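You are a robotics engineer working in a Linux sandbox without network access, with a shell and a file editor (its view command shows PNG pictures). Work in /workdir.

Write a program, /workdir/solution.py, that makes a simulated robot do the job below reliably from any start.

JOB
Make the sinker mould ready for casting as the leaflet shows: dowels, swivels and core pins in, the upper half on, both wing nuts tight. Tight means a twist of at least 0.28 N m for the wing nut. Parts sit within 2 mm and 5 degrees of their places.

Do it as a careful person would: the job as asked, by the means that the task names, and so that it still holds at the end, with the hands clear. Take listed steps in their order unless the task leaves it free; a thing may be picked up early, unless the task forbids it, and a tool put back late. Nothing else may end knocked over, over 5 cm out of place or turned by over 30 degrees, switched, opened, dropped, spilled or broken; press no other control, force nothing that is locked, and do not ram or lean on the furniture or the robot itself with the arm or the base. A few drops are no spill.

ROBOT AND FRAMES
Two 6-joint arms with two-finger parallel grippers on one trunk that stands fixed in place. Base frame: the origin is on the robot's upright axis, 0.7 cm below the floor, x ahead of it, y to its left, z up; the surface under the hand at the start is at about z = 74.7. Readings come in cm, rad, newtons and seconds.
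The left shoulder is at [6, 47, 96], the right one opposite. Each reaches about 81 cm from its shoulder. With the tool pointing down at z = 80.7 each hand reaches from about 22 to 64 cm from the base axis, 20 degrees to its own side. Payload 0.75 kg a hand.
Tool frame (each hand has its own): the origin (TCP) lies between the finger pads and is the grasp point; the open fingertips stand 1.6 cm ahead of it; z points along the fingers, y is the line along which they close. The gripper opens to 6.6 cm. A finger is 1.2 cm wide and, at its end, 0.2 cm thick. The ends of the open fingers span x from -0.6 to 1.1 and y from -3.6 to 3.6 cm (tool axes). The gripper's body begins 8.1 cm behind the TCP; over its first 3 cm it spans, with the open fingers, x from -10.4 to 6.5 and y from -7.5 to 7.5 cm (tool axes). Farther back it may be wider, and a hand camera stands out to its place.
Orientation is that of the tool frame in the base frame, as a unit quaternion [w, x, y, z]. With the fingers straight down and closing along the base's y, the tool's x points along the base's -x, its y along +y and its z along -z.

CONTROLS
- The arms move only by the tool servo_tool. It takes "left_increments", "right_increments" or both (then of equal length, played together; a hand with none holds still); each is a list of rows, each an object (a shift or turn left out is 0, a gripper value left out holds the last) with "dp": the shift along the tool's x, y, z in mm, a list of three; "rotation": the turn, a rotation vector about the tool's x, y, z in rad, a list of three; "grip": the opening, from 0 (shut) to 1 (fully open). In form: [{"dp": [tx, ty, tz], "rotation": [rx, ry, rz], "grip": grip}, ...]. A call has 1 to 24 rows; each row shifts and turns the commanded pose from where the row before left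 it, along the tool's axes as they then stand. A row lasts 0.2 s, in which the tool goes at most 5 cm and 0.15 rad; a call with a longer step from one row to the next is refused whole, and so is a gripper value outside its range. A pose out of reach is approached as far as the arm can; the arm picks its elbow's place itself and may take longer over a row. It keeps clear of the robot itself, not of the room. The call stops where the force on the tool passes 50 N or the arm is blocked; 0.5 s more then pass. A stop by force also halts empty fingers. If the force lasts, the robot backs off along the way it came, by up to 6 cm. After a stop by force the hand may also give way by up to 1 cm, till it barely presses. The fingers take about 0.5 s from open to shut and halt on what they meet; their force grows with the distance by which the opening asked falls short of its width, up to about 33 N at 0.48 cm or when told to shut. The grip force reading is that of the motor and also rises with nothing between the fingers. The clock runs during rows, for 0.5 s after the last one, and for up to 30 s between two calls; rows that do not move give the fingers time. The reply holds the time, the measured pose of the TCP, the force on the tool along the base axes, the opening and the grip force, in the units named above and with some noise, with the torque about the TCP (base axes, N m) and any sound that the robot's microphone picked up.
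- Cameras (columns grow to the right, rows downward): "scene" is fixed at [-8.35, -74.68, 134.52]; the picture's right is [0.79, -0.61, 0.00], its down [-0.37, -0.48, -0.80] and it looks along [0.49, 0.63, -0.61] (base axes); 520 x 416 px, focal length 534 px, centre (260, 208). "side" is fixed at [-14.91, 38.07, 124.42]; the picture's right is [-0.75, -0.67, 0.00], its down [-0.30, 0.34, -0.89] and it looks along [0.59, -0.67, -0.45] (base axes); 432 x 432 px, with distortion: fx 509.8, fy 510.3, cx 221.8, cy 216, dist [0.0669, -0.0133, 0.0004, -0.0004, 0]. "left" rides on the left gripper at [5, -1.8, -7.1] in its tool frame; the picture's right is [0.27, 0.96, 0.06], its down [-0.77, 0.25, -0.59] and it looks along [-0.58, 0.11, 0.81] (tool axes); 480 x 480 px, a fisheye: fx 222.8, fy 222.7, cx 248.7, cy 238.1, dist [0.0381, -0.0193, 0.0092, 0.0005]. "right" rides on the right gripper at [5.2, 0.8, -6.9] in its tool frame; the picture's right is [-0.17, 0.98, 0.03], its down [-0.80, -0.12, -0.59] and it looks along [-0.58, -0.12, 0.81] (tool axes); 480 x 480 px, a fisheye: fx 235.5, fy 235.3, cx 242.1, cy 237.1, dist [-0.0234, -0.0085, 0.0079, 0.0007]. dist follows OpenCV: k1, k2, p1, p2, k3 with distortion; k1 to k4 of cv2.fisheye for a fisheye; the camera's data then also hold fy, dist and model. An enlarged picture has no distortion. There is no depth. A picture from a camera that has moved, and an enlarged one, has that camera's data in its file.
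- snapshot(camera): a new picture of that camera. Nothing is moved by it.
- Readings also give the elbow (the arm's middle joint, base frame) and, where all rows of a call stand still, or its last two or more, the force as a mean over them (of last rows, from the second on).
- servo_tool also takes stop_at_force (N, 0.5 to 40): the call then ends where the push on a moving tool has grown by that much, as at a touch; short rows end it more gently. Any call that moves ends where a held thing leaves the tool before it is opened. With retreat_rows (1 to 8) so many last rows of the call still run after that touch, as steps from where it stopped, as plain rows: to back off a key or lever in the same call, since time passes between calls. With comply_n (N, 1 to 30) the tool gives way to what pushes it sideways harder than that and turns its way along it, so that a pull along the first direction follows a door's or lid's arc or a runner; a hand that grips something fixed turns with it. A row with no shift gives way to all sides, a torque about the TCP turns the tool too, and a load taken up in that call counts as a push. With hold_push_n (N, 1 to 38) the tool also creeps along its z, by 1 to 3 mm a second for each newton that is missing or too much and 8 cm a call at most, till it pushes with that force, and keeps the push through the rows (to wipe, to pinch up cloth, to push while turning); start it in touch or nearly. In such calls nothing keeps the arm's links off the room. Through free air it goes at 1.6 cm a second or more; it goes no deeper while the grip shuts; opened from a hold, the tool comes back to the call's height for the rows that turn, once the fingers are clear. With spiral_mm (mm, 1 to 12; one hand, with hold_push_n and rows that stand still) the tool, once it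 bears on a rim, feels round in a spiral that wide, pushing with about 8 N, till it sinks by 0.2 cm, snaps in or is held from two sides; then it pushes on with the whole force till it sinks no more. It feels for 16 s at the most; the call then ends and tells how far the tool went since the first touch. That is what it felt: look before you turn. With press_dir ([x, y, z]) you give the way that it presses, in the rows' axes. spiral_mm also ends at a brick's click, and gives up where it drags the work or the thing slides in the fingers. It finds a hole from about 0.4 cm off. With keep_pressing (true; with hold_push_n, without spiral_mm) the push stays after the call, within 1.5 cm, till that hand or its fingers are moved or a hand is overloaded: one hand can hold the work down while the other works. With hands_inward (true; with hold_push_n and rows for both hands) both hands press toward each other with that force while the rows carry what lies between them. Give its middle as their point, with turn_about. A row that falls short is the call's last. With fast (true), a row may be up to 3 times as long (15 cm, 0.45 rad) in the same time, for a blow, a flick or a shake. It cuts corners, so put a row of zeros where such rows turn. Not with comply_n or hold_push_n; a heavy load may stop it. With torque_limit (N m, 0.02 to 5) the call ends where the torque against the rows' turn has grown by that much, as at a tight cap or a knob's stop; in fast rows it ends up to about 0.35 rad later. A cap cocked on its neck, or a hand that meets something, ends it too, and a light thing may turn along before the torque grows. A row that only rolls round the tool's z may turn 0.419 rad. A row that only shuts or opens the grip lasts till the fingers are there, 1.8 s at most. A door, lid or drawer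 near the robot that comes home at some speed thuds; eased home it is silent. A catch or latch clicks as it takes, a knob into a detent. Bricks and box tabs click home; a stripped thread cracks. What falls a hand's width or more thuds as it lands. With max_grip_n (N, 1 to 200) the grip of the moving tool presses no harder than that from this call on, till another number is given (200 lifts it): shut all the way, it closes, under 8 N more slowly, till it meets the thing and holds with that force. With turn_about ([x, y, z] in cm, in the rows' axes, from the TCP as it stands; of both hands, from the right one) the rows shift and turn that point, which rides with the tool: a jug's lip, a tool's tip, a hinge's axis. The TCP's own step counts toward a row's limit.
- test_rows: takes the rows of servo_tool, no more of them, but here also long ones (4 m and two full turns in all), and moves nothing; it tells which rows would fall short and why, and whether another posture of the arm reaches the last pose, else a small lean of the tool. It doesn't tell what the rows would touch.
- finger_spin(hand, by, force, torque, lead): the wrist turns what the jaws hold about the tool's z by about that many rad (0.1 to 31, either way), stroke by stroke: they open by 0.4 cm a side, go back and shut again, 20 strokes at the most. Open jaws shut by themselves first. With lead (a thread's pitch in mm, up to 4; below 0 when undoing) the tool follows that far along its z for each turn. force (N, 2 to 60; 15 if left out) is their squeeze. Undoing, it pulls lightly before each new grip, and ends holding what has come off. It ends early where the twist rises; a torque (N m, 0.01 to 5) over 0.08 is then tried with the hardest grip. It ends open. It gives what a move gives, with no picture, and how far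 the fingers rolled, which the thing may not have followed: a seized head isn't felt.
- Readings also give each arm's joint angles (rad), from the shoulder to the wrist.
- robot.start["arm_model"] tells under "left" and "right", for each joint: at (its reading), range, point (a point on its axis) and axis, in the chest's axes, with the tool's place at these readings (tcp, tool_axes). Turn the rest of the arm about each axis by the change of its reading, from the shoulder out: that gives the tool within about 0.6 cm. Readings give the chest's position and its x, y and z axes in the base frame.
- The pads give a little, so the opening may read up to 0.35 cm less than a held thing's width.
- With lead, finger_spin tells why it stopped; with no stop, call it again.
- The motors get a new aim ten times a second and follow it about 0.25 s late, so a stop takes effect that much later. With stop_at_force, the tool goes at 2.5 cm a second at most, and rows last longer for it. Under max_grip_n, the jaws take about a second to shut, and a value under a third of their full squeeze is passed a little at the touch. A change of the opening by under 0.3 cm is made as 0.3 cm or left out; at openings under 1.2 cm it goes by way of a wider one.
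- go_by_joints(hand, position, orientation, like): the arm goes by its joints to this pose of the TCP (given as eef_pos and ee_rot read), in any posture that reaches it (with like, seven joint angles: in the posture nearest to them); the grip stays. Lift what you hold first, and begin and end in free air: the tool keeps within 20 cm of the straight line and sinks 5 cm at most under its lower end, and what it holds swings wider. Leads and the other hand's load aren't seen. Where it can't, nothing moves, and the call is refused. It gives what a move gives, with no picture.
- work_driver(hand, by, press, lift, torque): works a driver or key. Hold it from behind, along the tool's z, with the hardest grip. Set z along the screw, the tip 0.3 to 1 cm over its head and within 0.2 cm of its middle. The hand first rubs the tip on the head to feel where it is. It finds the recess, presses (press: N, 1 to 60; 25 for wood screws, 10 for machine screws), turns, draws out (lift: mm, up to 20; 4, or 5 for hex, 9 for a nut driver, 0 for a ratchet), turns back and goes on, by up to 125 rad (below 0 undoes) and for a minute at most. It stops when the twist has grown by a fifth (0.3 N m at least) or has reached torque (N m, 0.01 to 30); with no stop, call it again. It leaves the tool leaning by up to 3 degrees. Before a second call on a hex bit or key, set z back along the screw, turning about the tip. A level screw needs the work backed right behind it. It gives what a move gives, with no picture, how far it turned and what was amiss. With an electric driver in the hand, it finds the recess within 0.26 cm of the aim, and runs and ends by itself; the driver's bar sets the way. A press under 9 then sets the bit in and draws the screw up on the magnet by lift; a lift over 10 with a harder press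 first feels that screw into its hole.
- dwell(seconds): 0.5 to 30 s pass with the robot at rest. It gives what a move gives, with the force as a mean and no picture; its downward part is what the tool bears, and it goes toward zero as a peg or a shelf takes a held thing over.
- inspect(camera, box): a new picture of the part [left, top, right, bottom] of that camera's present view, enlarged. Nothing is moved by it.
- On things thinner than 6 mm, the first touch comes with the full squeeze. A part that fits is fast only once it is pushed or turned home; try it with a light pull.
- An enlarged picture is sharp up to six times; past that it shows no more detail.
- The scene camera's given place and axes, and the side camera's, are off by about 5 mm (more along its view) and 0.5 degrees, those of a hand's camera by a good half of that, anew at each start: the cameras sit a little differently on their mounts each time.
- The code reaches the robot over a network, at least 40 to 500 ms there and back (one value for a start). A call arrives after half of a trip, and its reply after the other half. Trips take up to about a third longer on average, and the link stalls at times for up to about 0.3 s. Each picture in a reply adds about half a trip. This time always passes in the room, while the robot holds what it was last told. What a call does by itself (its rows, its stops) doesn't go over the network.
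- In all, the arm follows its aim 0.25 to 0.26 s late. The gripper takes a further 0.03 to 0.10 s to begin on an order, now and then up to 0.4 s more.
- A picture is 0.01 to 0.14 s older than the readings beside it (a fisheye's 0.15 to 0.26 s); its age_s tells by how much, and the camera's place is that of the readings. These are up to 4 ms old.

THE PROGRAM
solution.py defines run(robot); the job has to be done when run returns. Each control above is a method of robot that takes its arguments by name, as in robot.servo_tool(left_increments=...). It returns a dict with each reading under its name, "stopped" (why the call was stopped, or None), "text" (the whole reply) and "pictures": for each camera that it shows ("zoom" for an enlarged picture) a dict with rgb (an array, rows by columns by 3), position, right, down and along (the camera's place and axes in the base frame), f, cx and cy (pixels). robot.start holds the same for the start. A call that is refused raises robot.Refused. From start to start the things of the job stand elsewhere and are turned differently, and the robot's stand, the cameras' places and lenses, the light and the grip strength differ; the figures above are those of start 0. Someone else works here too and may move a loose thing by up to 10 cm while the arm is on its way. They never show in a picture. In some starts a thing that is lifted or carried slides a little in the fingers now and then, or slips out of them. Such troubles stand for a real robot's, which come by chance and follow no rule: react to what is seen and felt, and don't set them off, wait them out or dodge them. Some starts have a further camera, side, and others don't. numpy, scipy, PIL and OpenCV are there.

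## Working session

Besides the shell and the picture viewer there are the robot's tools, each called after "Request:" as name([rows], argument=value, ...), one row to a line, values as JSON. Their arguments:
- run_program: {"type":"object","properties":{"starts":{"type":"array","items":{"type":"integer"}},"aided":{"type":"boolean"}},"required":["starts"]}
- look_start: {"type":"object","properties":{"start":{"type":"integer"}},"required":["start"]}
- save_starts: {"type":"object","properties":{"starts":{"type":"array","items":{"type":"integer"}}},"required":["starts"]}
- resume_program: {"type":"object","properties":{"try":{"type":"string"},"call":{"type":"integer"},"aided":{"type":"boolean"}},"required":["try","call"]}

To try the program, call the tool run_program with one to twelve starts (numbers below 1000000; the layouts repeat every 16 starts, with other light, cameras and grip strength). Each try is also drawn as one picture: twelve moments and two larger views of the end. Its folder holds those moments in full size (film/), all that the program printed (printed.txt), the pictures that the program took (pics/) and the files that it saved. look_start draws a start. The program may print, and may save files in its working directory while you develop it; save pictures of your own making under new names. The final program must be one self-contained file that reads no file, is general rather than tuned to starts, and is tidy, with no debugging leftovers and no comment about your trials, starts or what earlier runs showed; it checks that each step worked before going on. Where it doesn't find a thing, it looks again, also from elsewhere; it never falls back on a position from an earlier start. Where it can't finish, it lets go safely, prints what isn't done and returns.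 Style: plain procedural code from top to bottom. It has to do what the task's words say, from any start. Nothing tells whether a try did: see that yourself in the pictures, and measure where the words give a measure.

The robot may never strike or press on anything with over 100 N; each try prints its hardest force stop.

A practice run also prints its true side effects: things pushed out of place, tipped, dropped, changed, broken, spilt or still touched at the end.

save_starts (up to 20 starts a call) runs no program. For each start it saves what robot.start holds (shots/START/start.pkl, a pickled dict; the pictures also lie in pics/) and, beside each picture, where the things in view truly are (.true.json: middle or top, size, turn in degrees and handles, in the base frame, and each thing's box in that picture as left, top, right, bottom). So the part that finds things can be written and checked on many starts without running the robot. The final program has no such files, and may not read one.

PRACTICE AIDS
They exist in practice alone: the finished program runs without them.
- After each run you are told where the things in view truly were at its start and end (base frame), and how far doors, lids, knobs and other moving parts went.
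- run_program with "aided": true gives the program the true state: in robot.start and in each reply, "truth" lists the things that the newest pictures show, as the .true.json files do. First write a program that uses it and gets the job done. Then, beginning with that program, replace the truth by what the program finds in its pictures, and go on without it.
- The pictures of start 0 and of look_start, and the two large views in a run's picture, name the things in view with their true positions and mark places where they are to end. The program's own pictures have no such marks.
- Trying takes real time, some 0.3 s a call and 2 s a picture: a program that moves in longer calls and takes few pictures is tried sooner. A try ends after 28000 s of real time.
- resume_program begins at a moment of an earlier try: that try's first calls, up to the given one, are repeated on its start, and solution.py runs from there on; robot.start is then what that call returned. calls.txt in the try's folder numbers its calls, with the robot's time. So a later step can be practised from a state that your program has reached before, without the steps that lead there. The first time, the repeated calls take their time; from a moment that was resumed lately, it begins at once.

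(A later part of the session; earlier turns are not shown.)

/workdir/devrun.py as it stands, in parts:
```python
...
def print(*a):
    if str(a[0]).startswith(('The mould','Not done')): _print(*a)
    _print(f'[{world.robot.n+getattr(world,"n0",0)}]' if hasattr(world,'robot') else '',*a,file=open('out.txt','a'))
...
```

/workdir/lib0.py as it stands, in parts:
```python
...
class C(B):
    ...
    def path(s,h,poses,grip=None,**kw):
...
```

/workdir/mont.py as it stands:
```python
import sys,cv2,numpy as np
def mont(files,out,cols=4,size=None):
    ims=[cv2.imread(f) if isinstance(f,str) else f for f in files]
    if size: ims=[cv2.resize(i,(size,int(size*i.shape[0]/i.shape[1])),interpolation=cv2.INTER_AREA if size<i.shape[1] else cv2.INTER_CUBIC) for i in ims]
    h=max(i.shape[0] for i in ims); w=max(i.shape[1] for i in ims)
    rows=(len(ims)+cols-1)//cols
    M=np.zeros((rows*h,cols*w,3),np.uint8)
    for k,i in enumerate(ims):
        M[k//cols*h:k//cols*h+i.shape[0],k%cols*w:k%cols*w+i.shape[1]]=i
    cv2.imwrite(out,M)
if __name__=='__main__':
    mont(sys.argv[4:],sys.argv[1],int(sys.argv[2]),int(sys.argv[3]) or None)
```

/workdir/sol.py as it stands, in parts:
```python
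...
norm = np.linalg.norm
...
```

View /workdir/runs/054_start122/film.png

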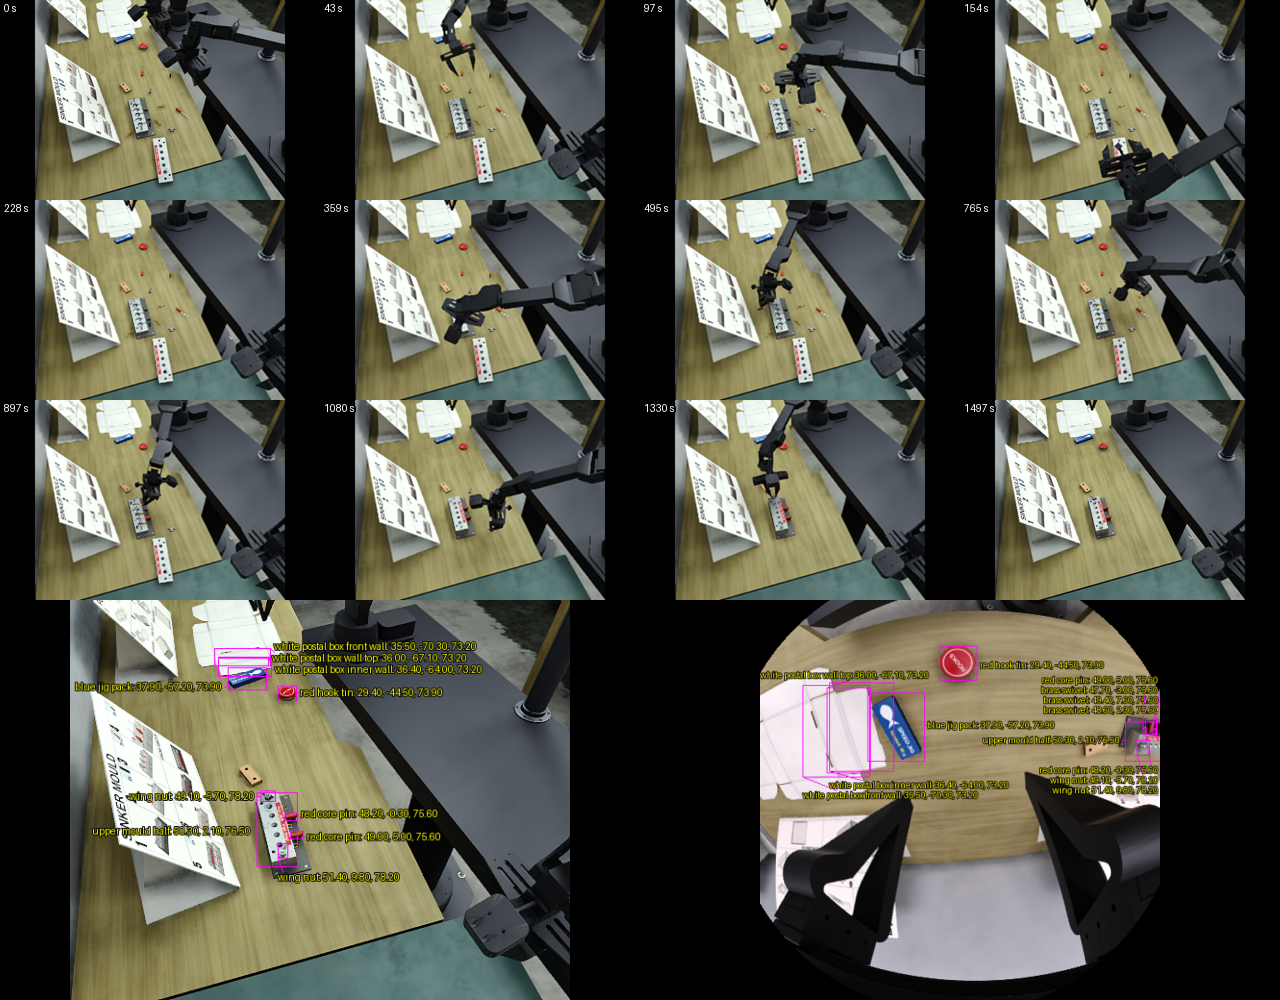

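```bash
cd /workdir && cat > tmp/chk.py <<'E'
import numpy as np,sys
from scipy.optimize import least_squares
np.set_printoptions(precision=2,suppress=True,linewidth=200)
# start: lid x y yaw | dowels | swivels | pins | nuts
for l in sys.stdin:
    n,*v=l.split(); v=np.array(v,float); c=v[:2]; yaw=np.radians(v[2]); P=np.r_[[c],v[3:].reshape(-1,2)]
    def loc(p): return (P-p[:2])@np.array([[np.cos(p[2]),-np.sin(p[2])],[np.sin(p[2]),np.cos(p[2])]])
    L=loc(np.r_[c,yaw]); s=np.sign(L[:,0])
    N=np.array([[0,0]]+[[7.3*s[i],1.9] for i in(1,2)]+[[5.8*np.round(L[i,0]/5.8),-1.9] for i in(3,4,5)]+[[2.9*s[i],-1.75] for i in(6,7)]+[[8.5*s[i],0] for i in(8,9)])
    p=least_squares(lambda p:(loc(p)-N*p[3])[[0,1,2,8,9]].ravel(),np.r_[c,yaw,1]).x
    print(n,'size %.2f'%p[3],np.linalg.norm(loc(p)-N*p[3],axis=1))
E
python3 tmp/chk.py <<'E'
112 45.9 -12.5 -93 47.3 -19.4 48.0 -5.8 43.8 -17.9 44.4 -7.0 44.2 -12.4 44.4 -9.7 44.1 -15.2 46.3 -4.5 45.5 -20.5
113 43.9 6.7 -90 45.7 -.4 45.7 13.9 41.9 12.4 42.0 6.8 42.0 1.1 42.0 3.9 42.0 9.6 43.8 -1.5 43.8 15.1
114 50.0 1.5 -86 52.6 -6.1 51.4 9.4 47.5 7.5 48.0 1.4 48.4 -4.8 47.9 4.5 48.2 -1.7 49.3 10.6 50.6 -7.5
115 56.7 2.1 -97 57.8 -5.3 59.4 8.9 55.6 7.9 55.0 2.2 54.1 -3.4 54.7 -.6 55.3 5.1 57.7 10.3 55.8 -6.3
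116 51.1 -7.2 -87 52.5 .2 53.4 -14.5 48.9 -1.5 49.4 -13.2 49.0 -7.3 49.5 -10.3 49.1 -4.4 50.5 1.3 51.5 -15.8
117 48.7 1.9 -87 50.1 8.9 51.0 -4.9 47.0 1.8 46.6 7.3 47.3 -3.7 46.9 4.6 47.3 -.9 49.3 -6.2 48.3 10.0
118 53.7 -10.7 -104 53.8 -18.5 57.5 -3.9 51.8 -10.2 50.4 -16.1 53.3 -4.4 51.2 -13.2 52.7 -7.4 51.6 -19.3 55.9 -2.2
119 47.8 -23.2 -105 47.7 -31.2 51.7 -16.3 45.8 -22.7 47.4 -16.8 44.2 -28.6 46.7 -19.7 45.2 -25.7 45.4 -31.9 50.1 -14.6
120 53.1 .3 -94 55.4 7.1 54.3 -6.8 51.2 .5 51.6 6.0 50.7 -5.1 51.5 3.2 51.0 -2.3 52.4 -7.8 53.6 8.4
121 39.8 10.5 -76 43.3 4.1 39.8 17.8 36.5 15.4 39.4 4.6 38.0 10.0 37.4 12.8 38.8 7.3 37.8 18.5 41.8 2.5
122 50.3 2.1 -99 51.0 -4.9 53.0 8.4 48.6 2.3 49.4 7.6 47.7 -3.0 48.2 -.3 49.0 5.0 49.1 -5.7 51.4 9.8
123 39.8 15.2 -81 40.6 23.1 43.1 8.0 36.9 20.9 38.0 14.9 38.9 8.9 37.5 17.9 38.5 11.9 38.4 24.0 41.3 6.4
E
python3 - <<'E'
import glob,cv2,sys
sys.path.insert(0,'/workdir')
from mont import mont
ims=[]
for d in sorted(glob.glob('/workdir/runs/054_*')):
    f=sorted(glob.glob(d+'/pics/*_zoom.png'),key=lambda f:int(f.split('/')[-1].split('_')[0]))[-1]
    im=cv2.imread(f); cv2.putText(im,d[-3:],(4,30),0,1,(0,0,255),2); ims.append(im)
mont(ims,'/workdir/tmp/a.png',6,230)
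E
```

```text
112 size 0.94 [0.01 0.04 0.05 0.06 0.03 0.09 0.01 0.06 0.04 0.04]
113 size 0.98 [0.09 0.02 0.   0.09 0.04 0.02 0.13 0.13 0.06 0.05]
114 size 1.07 [0.03 0.03 0.04 0.04 0.06 0.01 0.04 0.14 0.04 0.04]
115 size 0.98 [0.09 0.02 0.03 0.07 0.12 0.14 0.01 0.08 0.02 0.04]
116 size 1.01 [0.08 0.02 0.03 0.13 0.07 0.14 0.06 0.03 0.03 0.04]
117 size 0.95 [0.06 0.05 0.02 0.05 0.01 0.03 0.06 0.07 0.04 0.06]
118 size 1.03 [0.05 0.03 0.02 0.06 0.05 0.03 0.05 0.03 0.04 0.01]
119 size 1.06 [0.05 0.01 0.02 0.03 0.03 0.04 0.12 0.02 0.03 0.03]
120 size 0.96 [0.06 0.03 0.02 0.07 0.06 0.1  0.08 0.16 0.02 0.05]
121 size 0.97 [0.01 0.01 0.04 0.16 0.02 0.05 0.05 0.07 0.03 0.01]
122 size 0.92 [0.07 0.03 0.04 0.06 0.07 0.05 0.1  0.1  0.01 0.03]
123 size 1.05 [0.05 0.03 0.04 0.01 0.11 0.03 0.05 0.04 0.01 0.01]
```

View /workdir/tmp/a.png

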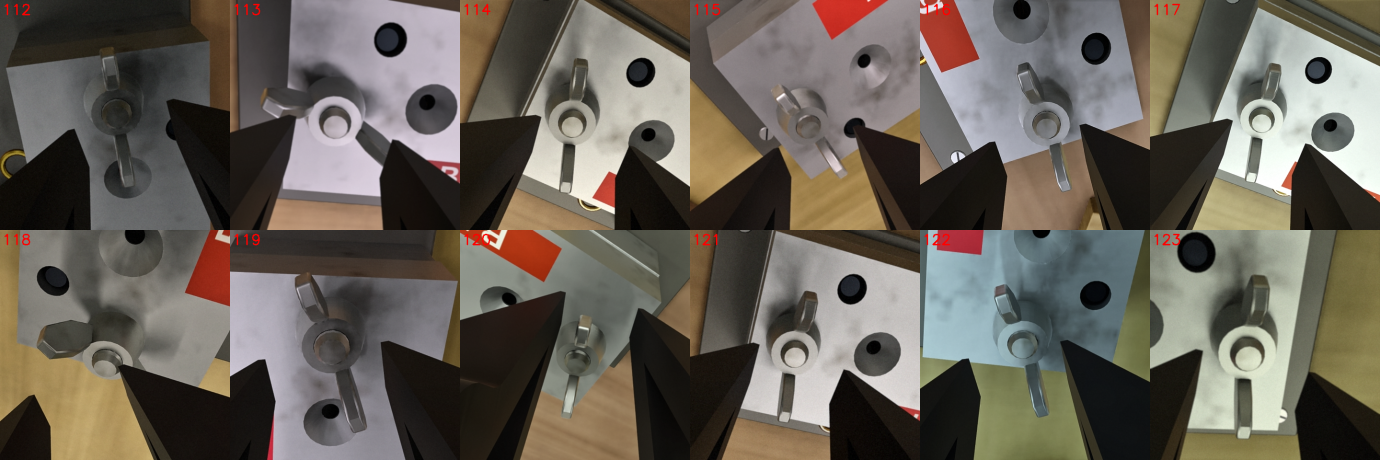

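Request:
run_program(starts=[124,125,126,127,131,134,135,136,140,141,142,143])

```text
start 124: the program ran to its end; ended at 1998 s after 878 calls; force stops 2, the hardest at 54 N; side effects: none; picture: runs/055_start124/film.png
truly, at the start (base frame, cm): upper mould half middle [50.4, 19.2, 74.2], turned -13.0 degrees; black dowel pin middle [51.3, -32.6, 74.8], turned 49.0 degrees; black dowel pin middle [30.8, -10.8, 74.8], turned 111.0 degrees; brass swivel middle [59.7, -12.7, 73.8], turned -158.0 degrees; brass swivel middle [60.6, -18.8, 73.8], turned -73.0 degrees; brass swivel middle [59.1, -7.0, 73.8], turned -17.0 degrees; red core pin middle [45.3, -18.1, 74.0], turned -17.0 degrees; red core pin middle [33.9, -30.4, 74.0], turned 67.0 degrees; wing nut middle [43.6, 12.6, 74.3], turned 73.0 degrees; wing nut middle [61.2, 2.0, 74.3], turned -91.0 degrees
truly, at the end (base frame, cm): 
The mould is ready for casting.

start 125: the program ran to its end; ended at 2181 s after 976 calls; force stops 0; side effects: none; picture: runs/055_start125/film.png
truly, at the start (base frame, cm): upper mould half middle [24.0, 4.9, 74.8], turned 55.0 degrees; black dowel pin middle [31.6, 2.2, 75.4], turned -99.0 degrees; black dowel pin middle [33.8, -11.7, 75.4], turned 43.0 degrees; brass swivel middle [39.5, -16.7, 74.3], turned -137.0 degrees; brass swivel middle [50.9, 0.0, 74.3], turned 169.0 degrees; brass swivel middle [39.9, -24.0, 74.3], turned -103.0 degrees; red core pin middle [32.2, -32.8, 74.6], turned 21.0 degrees; red core pin middle [25.6, -5.9, 74.6], turned -80.0 degrees; wing nut middle [46.0, 7.9, 74.9], turned -133.0 degrees; wing nut middle [35.7, -18.1, 74.9], turned 93.0 degrees; dowel block middle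 [47.0, -16.2, 74.6], turned -39.0 degrees; leaflet middle [67.9, 7.0, 87.2], turned -88.0 degrees; red hook tin middle [35.4, -49.9, 74.8], turned -87.0 degrees; blue jig pack middle [48.0, -49.8, 74.7], turned 46.0 degrees
truly, at the end (base frame, cm): upper mould half middle [40.4, 2.0, 77.5], turned -80.0 degrees; black dowel pin middle [41.0, 9.2, 76.7], turned -39.0 degrees; black dowel pin middle [43.5, -4.6, 76.7], turned -18.0 degrees; brass swivel middle [37.7, 7.1, 76.6], turned 100.0 degrees; brass swivel middle [38.7, 1.7, 76.6], turned 100.0 degrees; brass swivel middle [39.6, -3.8, 76.6], turned -80.0 degrees; red core pin middle [39.2, -1.1, 76.6], turned -80.0 degrees; red core pin middle [38.3, 4.4, 76.6], turned -80.0 degrees; wing nut middle [39.1, 10.0, 79.3], turned -97.0 degrees; wing nut middle [41.9, -6.1, 79.3], turned 85.0 degrees; red hook tin middle [35.4, -49.9, 74.8], turned -87.0 degrees; silver thumb nut middle [29.8, 57.0, 74.9], turned -67.0 degrees; blue jig pack middle [48.0, -49.8, 74.7], turned 46.0 degrees; silver thumb nut middle [23.7, 57.5, 74.9], turned -21.0 degrees; white postal box inner wall middle [49.3, -69.4, 74.1], turned to 0.0 degrees (shut 90.0, open 0.0); white postal box right front ear middle [36.9, -74.3, 74.1], turned to -0.0 degrees (shut 90.0, open 0.0)
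truly, parts that move: white postal box inner wall turns from 90 (shut) to 0 (open) degrees: 0 at the start, 0 to 0 on the way, 0 at the end; white postal box right front ear turns from 90 (shut) to 0 (open) degrees: -0 at the start, -0 to -0 on the way, -0 at the end; white postal box wall top turns from 90 (shut) to 0 (open) degrees: -0 at the start, -0 to -0 on the way, -0 at the end; white postal box front wall turns from 90 (shut) to 0 (open) degrees: -0 at the start, -0 to -0 on the way, -0 at the end
Mishap: the upper half sits badly in the fingers
Mishap: the upper half sits badly in the fingers
Mishap: the upper half sits badly in the fingers
Mishap: the wing nut is not where it was
The mould is ready for casting.

start 126: the program ran to its end; ended at 1578 s after 759 calls; force stops 0; side effects: none; picture: runs/055_start126/film.png
truly, at the start (base frame, cm): upper mould half middle [55.8, 24.7, 74.0], turned -100.0 degrees; black dowel pin middle [38.7, -30.4, 74.6], turned -115.0 degrees; black dowel pin middle [50.8, -14.0, 74.6], turned -165.0 degrees; brass swivel middle [39.2, 8.1, 73.5], turned 98.0 degrees; brass swivel middle [36.8, -16.2, 73.5], turned -76.0 degrees; brass swivel middle [31.8, -2.4, 73.5], turned 165.0 degrees; red core pin middle [44.1, -27.8, 73.8], turned 73.0 degrees; red core pin middle [56.9, 1.7, 73.8], turned -172.0 degrees; wing nut middle [40.1, -2.5, 74.1], turned 138.0 degrees; wing nut middle [44.2, -15.9, 74.1], turned 43.0 degrees; dowel block middle [54.6, -19.4, 73.8], turned 132.0 degrees
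truly, at the end (base frame, cm): upper mould half middle [51.2, -0.7, 77.0], turned -90.0 degrees; black dowel pin middle [53.2, -8.5, 76.1], turned -165.0 degrees; black dowel pin middle [53.3, 7.2, 76.1], turned -83.0 degrees; brass swivel middle [49.2, 5.6, 76.0], turned 89.0 degrees; brass swivel middle [49.1, -0.7, 76.0], turned -91.0 degrees; brass swivel middle [49.1, -6.9, 76.0], turned -91.0 degrees; red core pin middle [49.3, -3.8, 76.0], turned -90.0 degrees; red core pin middle [49.3, 2.5, 76.0], turned -91.0 degrees; wing nut middle [51.3, 8.5, 79.0], turned 90.0 degrees; wing nut middle [51.1, -9.8, 79.0], turned -6.0 degrees; red hook tin middle [34.1, -56.6, 73.8], turned -79.0 degrees; silver thumb nut middle [43.9, 56.0, 74.0], turned -78.0 degrees; blue jig pack middle [47.8, -58.3, 73.9], turned -54.0 degrees; silver thumb nut middle [51.5, 55.2, 74.0], turned -76.0 degrees; white postal box inner wall middle [38.2, -68.4, 73.2], turned to -0.0 degrees (shut 90.0, open 0.0); white postal box wall top middle [38.7, -71.6, 73.2], turned to -0.0 degrees (shut 90.0, open 0.0)
truly, parts that move: white postal box inner wall turns from 90 (shut) to 0 (open) degrees: -0 at the start, -0 to -0 on the way, -0 at the end; white postal box wall top turns from 90 (shut) to 0 (open) degrees: -0 at the start, -0 to -0 on the way, -0 at the end; white postal box front wall turns from 90 (shut) to 0 (open) degrees: -0 at the start, -0 to -0 on the way, -0 at the end; white postal box right front ear turns from 90 (shut) to 0 (open) degrees: -0 at the start, -0 to -0 on the way, -0 at the end
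The mould is ready for casting.

start 127: the program ran to its end; ended at 1909 s after 845 calls; force stops 0; side effects: none; picture: runs/055_start127/film.png
truly, at the start (base frame, cm): upper mould half middle [49.6, 26.1, 75.4], turned -35.0 degrees; black dowel pin middle [29.9, 5.4, 76.0], turned 163.0 degrees; black dowel pin middle [37.1, 5.4, 76.0], turned 0.0 degrees; brass swivel middle [38.5, 16.6, 74.9], turned -128.0 degrees; brass swivel middle [29.0, -7.8, 74.9], turned -156.0 degrees; brass swivel middle [30.4, 22.2, 74.9], turned -66.0 degrees; red core pin middle [45.9, -28.3, 75.2], turned -138.0 degrees; red core pin middle [34.6, -9.3, 75.2], turned 7.0 degrees; wing nut middle [47.9, -2.1, 75.5], turned 60.0 degrees; wing nut middle [53.4, 12.5, 75.5], turned -87.0 degrees; dowel block middle [43.5, -16.2, 75.2], turned -151.0 degrees; red hook tin middle [25.7, -43.1, 75.3], turned -66.0 degrees; leaflet middle [70.2, 5.0, 87.7], turned -94.0 degrees
truly, at the end (base frame, cm): upper mould half middle [44.6, 4.7, 78.2], turned -100.0 degrees; black dowel pin middle [45.2, -3.0, 77.4], turned 125.0 degrees; black dowel pin middle [47.8, 11.8, 77.4], turned 69.0 degrees; brass swivel middle [42.7, 5.1, 77.3], turned -99.0 degrees; brass swivel middle [41.6, -0.8, 77.3], turned -100.0 degrees; brass swivel middle [43.6, 10.9, 77.3], turned -100.0 degrees; red core pin middle [42.3, 2.1, 77.3], turned -100.0 degrees; red core pin middle [43.2, 8.0, 77.3], turned -100.0 degrees; wing nut middle [43.1, -3.8, 80.2], turned 15.0 degrees; wing nut middle [46.0, 13.3, 80.2], turned -152.0 degrees; blue jig pack middle [37.3, -49.4, 75.4], turned -51.0 degrees; red hook tin middle [25.7, -43.1, 75.3], turned -66.0 degrees; white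 postal box inner wall middle [29.1, -60.9, 74.6], turned to -0.0 degrees (shut 90.0, open 0.0); white postal box wall top middle [28.6, -64.0, 74.6], turned to -0.0 degrees (shut 90.0, open 0.0); silver thumb nut middle [47.3, 63.1, 75.4], turned -60.0 degrees; silver thumb nut middle [52.9, 60.5, 75.4], turned -109.0 degrees
truly, parts that move: white postal box inner wall turns from 90 (shut) to 0 (open) degrees: -0 at the start, -0 to -0 on the way, -0 at the end; white postal box wall top turns from 90 (shut) to 0 (open) degrees: -0 at the start, -0 to -0 on the way, -0 at the end; white postal box front wall turns from 90 (shut) to 0 (open) degrees: -0 at the start, -0 to -0 on the way, -0 at the end; white postal box left front ear turns from 90 (shut) to 0 (open) degrees: -0 at the start, -0 to -0 on the way, -0 at the end
Mishap: stopped in row 4 (right hand): the held thing left the tool; the commanded pose is now the measured one
Mishap: the wing nut is not on its stud
The mould is ready for casting.

start 131: the program ran to its end; ended at 1999 s after 953 calls; force stops 1, the hardest at 52 N; side effects: none; picture: runs/055_start131/film.png
truly, at the start (base frame, cm): upper mould half middle [52.2, 28.9, 74.5], turned 14.0 degrees; black dowel pin middle [54.2, -8.2, 75.6], turned -140.0 degrees; black dowel pin middle [44.9, 7.4, 75.1], turned -118.0 degrees; brass swivel middle [46.0, 14.1, 74.0], turned 4.0 degrees; brass swivel middle [37.8, 19.4, 74.0], turned -158.0 degrees; brass swivel middle [59.4, 16.4, 74.0], turned 116.0 degrees; red core pin middle [46.0, -17.4, 74.3], turned 97.0 degrees; red core pin middle [67.1, -31.4, 74.3], turned -178.0 degrees; wing nut middle [40.9, -4.4, 74.6], turned 148.0 degrees; wing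 nut middle [42.4, -10.8, 74.6], turned 57.0 degrees; dowel block middle [58.9, -17.6, 74.3], turned -92.0 degrees
truly, at the end (base frame, cm): upper mould half middle [56.8, 2.0, 77.2], turned -97.0 degrees; black dowel pin middle [57.8, -5.3, 76.4], turned 159.0 degrees; black dowel pin middle [59.4, 8.9, 76.4], turned -171.0 degrees; brass swivel middle [55.6, 7.8, 76.3], turned 83.0 degrees; brass swivel middle [54.9, 2.2, 76.3], turned 84.0 degrees; brass swivel middle [54.2, -3.5, 76.3], turned 83.0 degrees; red core pin middle [54.8, -0.7, 76.3], turned -97.0 degrees; red core pin middle [55.3, 5.0, 76.3], turned -96.0 degrees; wing nut middle [57.7, 10.3, 79.1], turned 87.0 degrees; wing nut middle [55.8, -6.3, 79.1], turned -2.0 degrees; red hook tin middle [35.1, -54.5, 74.4], turned -110.0 degrees; blue jig pack middle [50.0, -48.6, 74.4], turned -51.0 degrees; white postal box inner wall middle [45.2, -64.5, 73.7], turned to -0.0 degrees (shut 90.0, open 0.0); white postal box right front ear middle [33.0, -69.9, 73.7], turned to -0.0 degrees (shut 90.0, open 0.0); white postal box wall top middle [44.9, -67.6, 73.7], turned to -0.0 degrees (shut 90.0, open 0.0); white postal box front wall middle [44.5, -70.8, 73.7], turned to -0.0 degrees (shut 90.0, open 0.0)
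truly, parts that move: white postal box inner wall turns from 90 (shut) to 0 (open) degrees: -0 at the start, -0 to -0 on the way, -0 at the end; white postal box right front ear turns from 90 (shut) to 0 (open) degrees: -0 at the start, -0 to -0 on the way, -0 at the end; white postal box wall top turns from 90 (shut) to 0 (open) degrees: -0 at the start, -0 to -0 on the way, -0 at the end; white postal box front wall turns from 90 (shut) to 0 (open) degrees: -0 at the start, -0 to -0 on the way, -0 at the end
The mould is ready for casting.

start 134: the program ran to its end; ended at 1615 s after 789 calls; force stops 0; side effects: none; picture: runs/055_start134/film.png
truly, at the start (base frame, cm): upper mould half middle [46.8, 10.3, 74.2], turned -11.0 degrees; black dowel pin middle [41.9, -12.9, 74.8], turned -3.0 degrees; black dowel pin middle [60.3, -28.9, 74.8], turned 151.0 degrees; brass swivel middle [58.2, -22.2, 73.7], turned 140.0 degrees; brass swivel middle [28.4, -21.2, 73.7], turned -73.0 degrees; brass swivel middle [61.2, -35.7, 73.7], turned -136.0 degrees; red core pin middle [44.7, -7.7, 74.0], turned -115.0 degrees; red core pin middle [38.0, -19.0, 74.0], turned -131.0 degrees; wing nut middle [31.0, -5.4, 74.3], turned -104.0 degrees; wing nut middle [30.3, -16.6, 74.3], turned 163.0 degrees; dowel block middle [51.5, -31.0, 74.0], turned -53.0 degrees; red hook tin middle [25.1, -57.6, 74.1], turned -57.0 degrees
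truly, at the end (base frame, cm): upper mould half middle [53.8, -10.7, 77.1], turned -104.0 degrees; black dowel pin middle [53.9, -18.5, 76.3], turned 41.0 degrees; black dowel pin middle [57.5, -3.9, 76.3], turned 91.0 degrees; brass swivel middle [51.8, -10.2, 76.2], turned -104.0 degrees; brass swivel middle [50.4, -16.0, 76.2], turned 76.0 degrees; brass swivel middle [53.3, -4.4, 76.2], turned -104.0 degrees; red core pin middle [51.2, -13.1, 76.2], turned -104.0 degrees; red core pin middle [52.7, -7.3, 76.2], turned -104.0 degrees; wing nut middle [51.6, -19.3, 79.1], turned 127.0 degrees; wing nut middle [55.9, -2.2, 79.1], turned -49.0 degrees; red hook tin middle [25.1, -57.6, 74.1], turned -57.0 degrees; blue jig pack middle [34.7, -69.2, 74.1], turned 21.0 degrees; dowel block middle [51.5, -31.0, 74.0], turned -53.0 degrees; silver thumb nut middle [60.3, 45.6, 74.3], turned -154.0 degrees; silver thumb nut middle [67.2, 44.3, 74.3], turned -99.0 degrees; white postal box right front ear middle [26.3, -81.2, 73.4], turned to -0.0 degrees (shut 90.0, open 0.0)
truly, parts that move: white postal box right front ear turns from 90 (shut) to 0 (open) degrees: -0 at the start, -0 to -0 on the way, -0 at the end
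The mould is ready for casting.

start 135: the program ran to its end; ended at 1448 s after 726 calls; force stops 0; side effects: none; picture: runs/055_start135/film.png
truly, at the start (base frame, cm): upper mould half middle [46.9, 3.9, 74.1], turned 94.0 degrees; black dowel pin middle [31.9, -35.3, 74.7], turned 159.0 degrees; black dowel pin middle [43.4, -26.1, 75.3], turned 73.0 degrees; brass swivel middle [30.0, -24.1, 73.6], turned -149.0 degrees; brass swivel middle [32.6, -3.3, 73.6], turned -69.0 degrees; brass swivel middle [38.5, -52.4, 73.6], turned 16.0 degrees; red core pin middle [35.1, -19.4, 73.8], turned 149.0 degrees; red core pin middle [30.6, -61.7, 73.8], turned 139.0 degrees; wing nut middle [40.4, -10.8, 74.2], turned 61.0 degrees; wing nut middle [59.3, -15.5, 74.2], turned 83.0 degrees; dowel block middle [45.3, -43.3, 73.8], turned -147.0 degrees
truly, at the end (base frame, cm): upper mould half middle [47.8, -23.2, 77.0], turned -105.0 degrees; black dowel pin middle [51.7, -16.3, 76.2], turned 53.0 degrees; black dowel pin middle [47.7, -31.2, 76.2], turned 89.0 degrees; brass swivel middle [45.8, -22.7, 76.1], turned -105.0 degrees; brass swivel middle [47.4, -16.8, 76.1], turned 75.0 degrees; brass swivel middle [44.3, -28.6, 76.1], turned 75.0 degrees; red core pin middle [46.8, -19.8, 76.0], turned -104.0 degrees; red core pin middle [45.2, -25.7, 76.0], turned -105.0 degrees; wing nut middle [45.4, -31.9, 79.0], turned -97.0 degrees; wing nut middle [50.1, -14.6, 79.0], turned -96.0 degrees; dowel block middle [45.3, -43.3, 73.8], turned -147.0 degrees; red hook tin middle [18.6, -70.0, 74.0], turned -118.0 degrees; washer rest middle [64.9, 51.2, 73.8], turned -78.0 degrees; silver thumb nut middle [62.8, 31.3, 74.0],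 turned -79.0 degrees; blue jig pack middle [31.7, -79.5, 74.0], turned -28.0 degrees
truly, parts that move: white postal box inner wall turns from 90 (shut) to 0 (open) degrees: -0 at the start, -0 to -0 on the way, -0 at the end; white postal box wall top turns from 90 (shut) to 0 (open) degrees: -0 at the start, -0 to -0 on the way, -0 at the end; white postal box front wall turns from 90 (shut) to 0 (open) degrees: -0 at the start, -0 to -0 on the way, -0 at the end
The mould is ready for casting.

start 136: the program ran to its end; ended at 1649 s after 786 calls; force stops 0; side effects: none; picture: runs/055_start136/film.png
truly, at the start (base frame, cm): upper mould half middle [57.2, 22.7, 74.1], turned -10.0 degrees; black dowel pin middle [41.2, 2.8, 74.7], turned -54.0 degrees; black dowel pin middle [39.8, -5.0, 74.7], turned -135.0 degrees; brass swivel middle [61.2, 4.2, 73.7], turned 158.0 degrees; brass swivel middle [39.4, 10.8, 73.7], turned 14.0 degrees; brass swivel middle [39.8, -8.1, 73.7], turned 73.0 degrees; red core pin middle [31.5, -20.1, 73.9], turned 144.0 degrees; red core pin middle [44.0, -23.0, 73.9], turned -157.0 degrees; wing nut middle [48.6, -14.8, 74.2], turned 76.0 degrees; wing nut middle [42.9, -15.9, 74.2], turned 55.0 degrees; dowel block middle [54.1, -18.5, 74.8], turned -94.0 degrees; red hook tin middle [31.7, -52.7, 74.1], turned -96.0 degrees; leaflet middle [78.6, -0.9, 86.5], turned -92.0 degrees
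truly, at the end (base frame, cm): upper mould half middle [53.0, 0.3, 76.8], turned -94.0 degrees; black dowel pin middle [55.4, 7.1, 76.1], turned -22.0 degrees; black dowel pin middle [54.3, -6.8, 76.1], turned 131.0 degrees; brass swivel middle [51.2, 0.4, 75.9], turned 86.0 degrees; brass swivel middle [51.6, 6.0, 75.9], turned -94.0 degrees; brass swivel middle [50.7, -5.1, 75.9], turned 85.0 degrees; red core pin middle [51.6, 3.2, 75.9], turned -95.0 degrees; red core pin middle [51.1, -2.3, 75.9], turned -94.0 degrees; wing nut middle [52.4, -7.8, 78.6], turned -97.0 degrees; wing nut middle [53.6, 8.4, 78.6], turned -2.0 degrees; red hook tin middle [31.7, -52.7, 74.1], turned -96.0 degrees; silver thumb nut middle [50.9, 59.4, 74.2], turned -84.0 degrees; blue jig pack middle [54.0, -54.3, 74.1], turned 21.0 degrees; white postal box right front ear middle [40.4, -66.5, 73.4], turned to -0.0 degrees (shut 90.0, open 0.0); silver thumb nut middle [56.1, 56.6, 74.2], turned -143.0 degrees; white postal box inner wall middle [53.7, -66.3, 73.4], turned to -0.0 degrees (shut 90.0, open 0.0)
truly, parts that move: white postal box right front ear turns from 90 (shut) to 0 (open) degrees: -0 at the start, -0 to -0 on the way, -0 at the end; white postal box inner wall turns from 90 (shut) to 0 (open) degrees: -0 at the start, -0 to -0 on the way, -0 at the end; white postal box wall top turns from 90 (shut) to 0 (open) degrees: -0 at the start, -0 to -0 on the way, -0 at the end; white postal box right side turns from 90 (shut) to 0 (open) degrees: -0 at the start, -0 to -0 on the way, -0 at the end
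The mould is ready for casting.

start 140: the program ran to its end; ended at 1804 s after 889 calls; force stops 1, the hardest at 53 N; side effects: none; picture: runs/055_start140/film.png
truly, at the start (base frame, cm): upper mould half middle [50.4, 19.2, 74.2], turned -13.0 degrees; black dowel pin middle [51.3, -32.6, 74.8], turned 49.0 degrees; black dowel pin middle [30.8, -10.8, 74.8], turned 111.0 degrees; brass swivel middle [59.7, -12.7, 73.8], turned -158.0 degrees; brass swivel middle [60.6, -18.8, 73.8], turned -73.0 degrees; brass swivel middle [59.1, -7.0, 73.8], turned -17.0 degrees; red core pin middle [45.3, -18.2, 74.0], turned -17.0 degrees; red core pin middle [33.9, -30.4, 74.0], turned 67.0 degrees; wing nut middle [43.6, 12.6, 74.3], turned 73.0 degrees; wing nut middle [61.2, 2.0, 74.3], turned -91.0 degrees; dowel block middle [53.1, -24.3, 74.0], turned -51.0 degrees
truly, at the end (base frame, cm): 
The mould is ready for casting.

start 141: the program ran to its end; ended at 1743 s after 750 calls; force stops 0; side effects: none; picture: runs/055_start141/film.png
truly, at the start (base frame, cm): upper mould half middle [24.0, 4.9, 74.8], turned 55.0 degrees; black dowel pin middle [31.6, 2.2, 75.4], turned -99.0 degrees; black dowel pin middle [33.8, -11.7, 75.4], turned 43.0 degrees; brass swivel middle [39.5, -16.7, 74.3], turned -137.0 degrees; brass swivel middle [50.9, 0.0, 74.3], turned 169.0 degrees; brass swivel middle [39.9, -24.0, 74.3], turned -103.0 degrees; red core pin middle [32.2, -32.8, 74.6], turned 21.0 degrees; red core pin middle [25.6, -5.9, 74.6], turned -80.0 degrees; wing nut middle [46.0, 7.9, 74.9], turned -133.0 degrees; wing nut middle [35.7, -18.1, 74.9], turned 93.0 degrees; dowel block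 middle [47.0, -16.2, 74.6], turned -39.0 degrees; leaflet middle [67.9, 7.0, 87.2], turned -88.0 degrees; red hook tin middle [35.4, -49.9, 74.8], turned -87.0 degrees; blue jig pack middle [48.0, -49.8, 74.7], turned 46.0 degrees
truly, at the end (base frame, cm): upper mould half middle [40.5, 2.0, 77.5], turned -80.0 degrees; black dowel pin middle [41.0, 9.2, 76.7], turned 171.0 degrees; black dowel pin middle [43.5, -4.6, 76.7], turned -33.0 degrees; brass swivel middle [37.7, 7.1, 76.6], turned 100.0 degrees; brass swivel middle [38.6, 1.6, 76.6], turned 100.0 degrees; brass swivel middle [39.7, -3.8, 76.6], turned -80.0 degrees; red core pin middle [39.2, -1.1, 76.6], turned -80.0 degrees; red core pin middle [38.3, 4.4, 76.6], turned -80.0 degrees; wing nut middle [39.1, 10.0, 79.3], turned 89.0 degrees; wing nut middle [41.9, -6.1, 79.3], turned 86.0 degrees; red hook tin middle [35.4, -49.9, 74.8], turned -87.0 degrees; silver thumb nut middle [29.8, 57.0, 74.9], turned -67.0 degrees; blue jig pack middle [48.0, -49.8, 74.7], turned 46.0 degrees; silver thumb nut middle [23.7, 57.5, 74.9], turned -21.0 degrees; white postal box inner wall middle [49.3, -69.4, 74.1], turned to 0.0 degrees (shut 90.0, open 0.0); white postal box right front ear middle [36.9, -74.3, 74.1], turned to -0.0 degrees (shut 90.0, open 0.0)
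truly, parts that move: white postal box inner wall turns from 90 (shut) to 0 (open) degrees: 0 at the start, 0 to 0 on the way, 0 at the end; white postal box right front ear turns from 90 (shut) to 0 (open) degrees: -0 at the start, -0 to -0 on the way, -0 at the end; white postal box wall top turns from 90 (shut) to 0 (open) degrees: -0 at the start, -0 to -0 on the way, -0 at the end; white postal box front wall turns from 90 (shut) to 0 (open) degrees: -0 at the start, -0 to -0 on the way, -0 at the end
Mishap: the wing nut is not where it was
The mould is ready for casting.

start 142: the program ran to its end; ended at 1595 s after 783 calls; force stops 1, the hardest at 56 N; side effects: none; picture: runs/055_start142/film.png
truly, at the start (base frame, cm): upper mould half middle [55.8, 24.7, 74.0], turned -100.0 degrees; black dowel pin middle [38.7, -30.4, 74.6], turned -115.0 degrees; black dowel pin middle [50.8, -14.0, 74.6], turned -165.0 degrees; brass swivel middle [39.2, 8.1, 73.5], turned 98.0 degrees; brass swivel middle [36.8, -16.2, 73.5], turned -76.0 degrees; brass swivel middle [31.8, -2.4, 73.5], turned 165.0 degrees; red core pin middle [44.1, -27.8, 73.8], turned 73.0 degrees; red core pin middle [56.9, 1.7, 73.8], turned -172.0 degrees; wing nut middle [40.1, -2.5, 74.1], turned 138.0 degrees; wing nut middle [44.2, -15.9, 74.1], turned 43.0 degrees; dowel block middle [54.6, -19.4, 73.8], turned 132.0 degrees
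truly, at the end (base frame, cm): upper mould half middle [51.2, -0.7, 77.0], turned -90.0 degrees; black dowel pin middle [53.2, -8.5, 76.1], turned -169.0 degrees; black dowel pin middle [53.3, 7.2, 76.1], turned -87.0 degrees; brass swivel middle [49.2, 5.6, 76.0], turned 89.0 degrees; brass swivel middle [49.1, -6.9, 76.0], turned -91.0 degrees; brass swivel middle [49.2, -0.6, 76.0], turned 89.0 degrees; red core pin middle [49.3, -3.8, 76.0], turned -90.0 degrees; red core pin middle [49.3, 2.5, 76.0], turned -90.0 degrees; wing nut middle [51.3, 8.5, 79.0], turned 87.0 degrees; wing nut middle [51.1, -9.8, 79.0], turned 0.0 degrees; red hook tin middle [34.1, -56.6, 73.8], turned -79.0 degrees; silver thumb nut middle [43.9, 56.0, 74.0], turned -78.0 degrees; blue jig pack middle [47.8, -58.3, 73.9], turned -54.0 degrees; silver thumb nut middle [51.5, 55.2, 74.0], turned -76.0 degrees; white postal box inner wall middle [38.2, -68.4, 73.2], turned to -0.0 degrees (shut 90.0, open 0.0); white postal box wall top middle [38.7, -71.6, 73.2], turned to -0.0 degrees (shut 90.0, open 0.0)
truly, parts that move: white postal box inner wall turns from 90 (shut) to 0 (open) degrees: -0 at the start, -0 to -0 on the way, -0 at the end; white postal box wall top turns from 90 (shut) to 0 (open) degrees: -0 at the start, -0 to -0 on the way, -0 at the end; white postal box front wall turns from 90 (shut) to 0 (open) degrees: -0 at the start, -0 to -0 on the way, -0 at the end; white postal box right front ear turns from 90 (shut) to 0 (open) degrees: -0 at the start, -0 to -0 on the way, -0 at the end
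Mishap: the swivel is not where it was
The mould is ready for casting.

start 143: the program ran to its end; ended at 1606 s after 755 calls; force stops 0; side effects: none; picture: runs/055_start143/film.png
truly, at the start (base frame, cm): upper mould half middle [49.6, 26.1, 75.4], turned -35.0 degrees; black dowel pin middle [29.9, 5.4, 76.0], turned 163.0 degrees; black dowel pin middle [37.1, 5.4, 76.0], turned 0.0 degrees; brass swivel middle [38.5, 16.6, 74.9], turned -128.0 degrees; brass swivel middle [29.0, -7.8, 74.9], turned -156.0 degrees; brass swivel middle [30.4, 22.2, 74.9], turned -66.0 degrees; red core pin middle [45.9, -28.3, 75.2], turned -138.0 degrees; red core pin middle [34.6, -9.3, 75.2], turned 7.0 degrees; wing nut middle [47.9, -2.1, 75.5], turned 60.0 degrees; wing nut middle [53.4, 12.5, 75.5], turned -87.0 degrees; dowel block middle [43.5, -16.2, 75.2], turned -151.0 degrees; leaflet middle [70.2, 5.0, 87.7], turned -94.0 degrees; red hook tin middle [25.7, -43.1, 75.3], turned -66.0 degrees
truly, at the end (base frame, cm): upper mould half middle [44.5, 4.8, 78.2], turned -100.0 degrees; black dowel pin middle [45.2, -2.9, 77.4], turned 106.0 degrees; black dowel pin middle [47.7, 11.8, 77.4], turned 35.0 degrees; brass swivel middle [42.7, 5.1, 77.3], turned -100.0 degrees; brass swivel middle [41.7, -0.8, 77.3], turned -101.0 degrees; brass swivel middle [43.7, 11.0, 77.3], turned -99.0 degrees; red core pin middle [42.3, 2.2, 77.3], turned -100.0 degrees; red core pin middle [43.3, 8.0, 77.3], turned -100.0 degrees; wing nut middle [43.1, -3.8, 80.2], turned 35.0 degrees; wing nut middle [46.0, 13.3, 80.2], turned -142.0 degrees; blue jig pack middle [37.3, -49.4, 75.4], turned -51.0 degrees; red hook tin middle [25.7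, -43.1, 75.3], turned -66.0 degrees; white postal box inner wall middle [29.1, -60.9, 74.6], turned to -0.0 degrees (shut 90.0, open 0.0); white postal box wall top middle [28.6, -64.0, 74.6], turned to -0.0 degrees (shut 90.0, open 0.0); silver thumb nut middle [47.3, 63.1, 75.4], turned -60.0 degrees; silver thumb nut middle [52.9, 60.5, 75.4], turned -109.0 degrees
truly, parts that move: white postal box inner wall turns from 90 (shut) to 0 (open) degrees: -0 at the start, -0 to -0 on the way, -0 at the end; white postal box wall top turns from 90 (shut) to 0 (open) degrees: -0 at the start, -0 to -0 on the way, -0 at the end; white postal box front wall turns from 90 (shut) to 0 (open) degrees: -0 at the start, -0 to -0 on the way, -0 at the end; white postal box left front ear turns from 90 (shut) to 0 (open) degrees: -0 at the start, -0 to -0 on the way, -0 at the end
Mishap: the wing nut is not where it was
The mould is ready for casting.
```

```bash
cd /workdir && python3 tmp/chk.py <<'E'
125 40.4 2.0 -80 41.0 9.2 43.5 -4.6 37.7 7.1 38.7 1.7 39.6 -3.8 39.2 -1.1 38.3 4.4 39.1 10.0 41.9 -6.1
126 51.2 -.7 -90 53.2 -8.5 53.3 7.2 49.2 5.6 49.1 -.7 49.1 -6.9 49.3 -3.8 49.3 2.5 51.3 8.5 51.1 -9.8
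127 44.6 4.7 -100 45.2 -3.0 47.8 11.8 42.7 5.1 41.6 -.8 43.6 10.9 42.3 2.1 43.2 8.0 43.1 -3.8 46.0 13.3
131 56.8 2.0 -97 57.8 -5.3 59.4 8.9 55.6 7.8 54.9 2.2 54.2 -3.5 54.8 -.7 55.3 5.0 57.7 10.3 55.8 -6.3
134 53.8 -10.7 -104 53.9 -18.5 57.5 -3.9 51.8 -10.2 50.4 -16.0 53.3 -4.4 51.2 -13.1 52.7 -7.3 51.6 -19.3 55.9 -2.2
135 47.8 -23.2 -105 51.7 -16.3 47.7 -31.2 45.8 -22.7 47.4 -16.8 44.3 -28.6 46.8 -19.8 45.2 -25.7 45.4 -31.9 50.1 -14.6
136 53.0 .3 -94 55.4 7.1 54.3 -6.8 51.2 .4 51.6 6.0 50.7 -5.1 51.6 3.2 51.1 -2.3 52.4 -7.8 53.6 8.4
141 40.5 2.0 -80 41.0 9.2 43.5 -4.6 37.7 7.1 38.6 1.6 39.7 -3.8 39.2 -1.1 38.3 4.4 39.1 10.0 41.9 -6.1
142 51.2 -.7 -90 53.2 -8.5 53.3 7.2 49.2 5.6 49.1 -6.9 49.2 -.6 49.3 -3.8 49.3 2.5 51.3 8.5 51.1 -9.8
143 44.5 4.8 -100 45.2 -2.9 47.7 11.8 42.7 5.1 41.7 -.8 43.7 11.0 42.3 2.2 43.3 8.0 43.1 -3.8 46.0 13.3
E
cat > tmp/pp.py <<'E'
import glob,cv2,sys
sys.path.insert(0,'/workdir')
from mont import mont
ims=[]
for a in sys.argv[3:]:
    r,sl=a.split('=')
    fs=sorted(glob.glob(f'/workdir/runs/{r.replace("/","_start")}/pics/*_zoom.png'),key=lambda f:int(f.split('/')[-1].split('_')[0]))
    print(r,len(fs))
    for i in eval(f'list(range(len(fs)))[{sl}]'):
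        im=cv2.imread(fs[i]); k=300/max(im.shape); im=cv2.resize(im,None,fx=k,fy=k,interpolation=cv2.INTER_AREA); cv2.putText(im,f'{r[-3:]}:{i}',(4,22),0,.8,(0,0,255),2); ims.append(im)
mont(ims,'/workdir/tmp/a.png',int(sys.argv[1]),int(sys.argv[2]))
E
python3 tmp/pp.py 10 150 055/125=-85:-35
```

```text
125 size 0.96 [0.07 0.04 0.02 0.04 0.06 0.05 0.1  0.03 0.07 0.03]
126 size 1.08 [0.05 0.03 0.02 0.01 0.09 0.02 0.04 0.05 0.02 0.02]
127 size 1.02 [0.04 0.04 0.05 0.06 0.05 0.07 0.01 0.12 0.05 0.05]
131 size 0.98 [0.04 0.02 0.02 0.08 0.02 0.09 0.1  0.08 0.01 0.03]
134 size 1.03 [0.04 0.05 0.02 0.09 0.08 0.04 0.14 0.09 0.06 0.  ]
135 size 1.06 [0.05 0.02 0.01 0.03 0.03 0.07 0.02 0.02 0.03 0.03]
136 size 0.96 [0.02 0.04 0.   0.03 0.05 0.08 0.04 0.06 0.01 0.03]
141 size 0.96 [0.03 0.05 0.01 0.04 0.1  0.05 0.12 0.05 0.05 0.03]
142 size 1.08 [0.05 0.03 0.02 0.01 0.02 0.05 0.04 0.05 0.02 0.02]
143 size 1.02 [0.05 0.   0.01 0.08 0.09 0.11 0.05 0.03 0.02 0.03]
055/125 228
```

View /workdir/tmp/a.png

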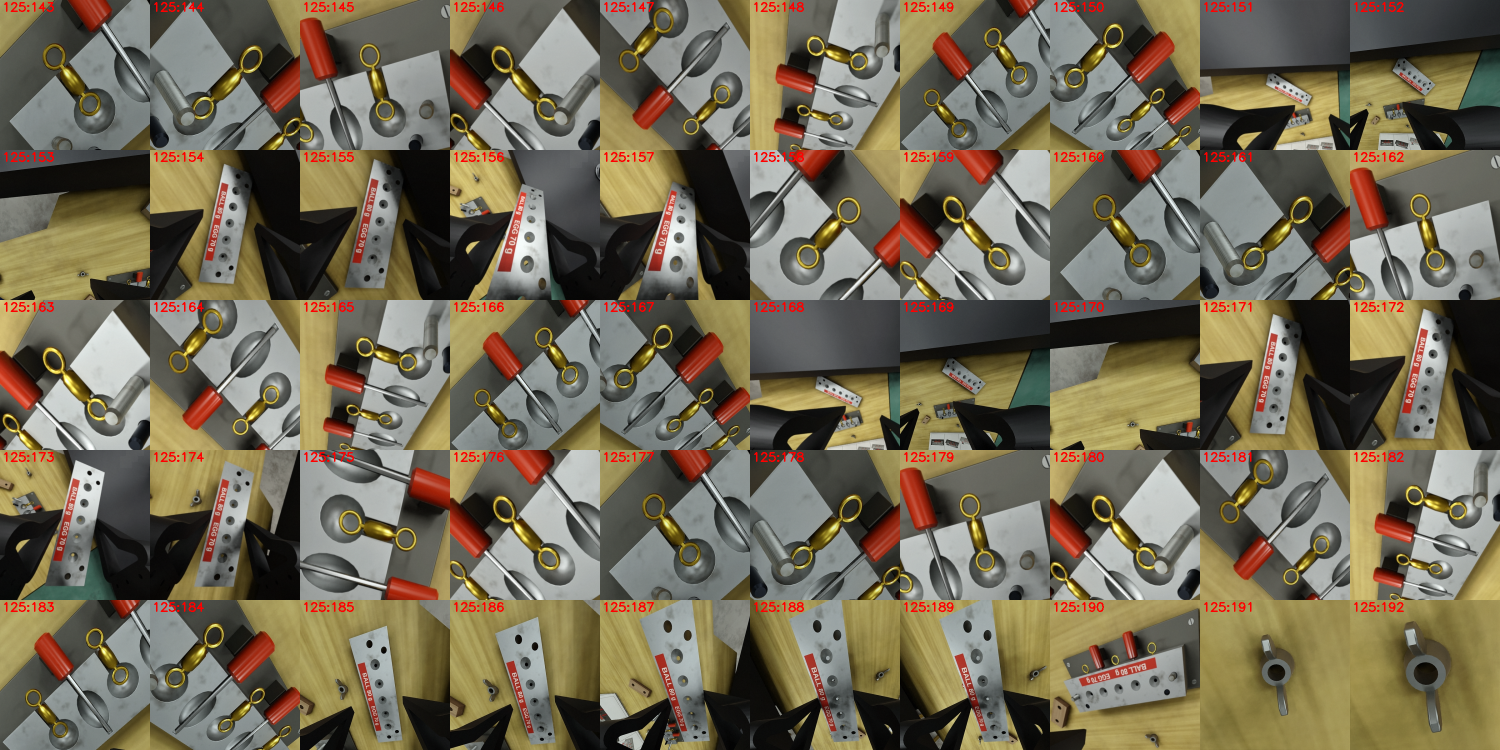

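```bash
cd /workdir && python3 tmp/pp.py 12 125 055/124=-58:-34 055/124=-24::4 055/140=-58:-34 055/140=-24::4 055/127=-40:-8:1 | head -1
```

```text
055/124 190
```

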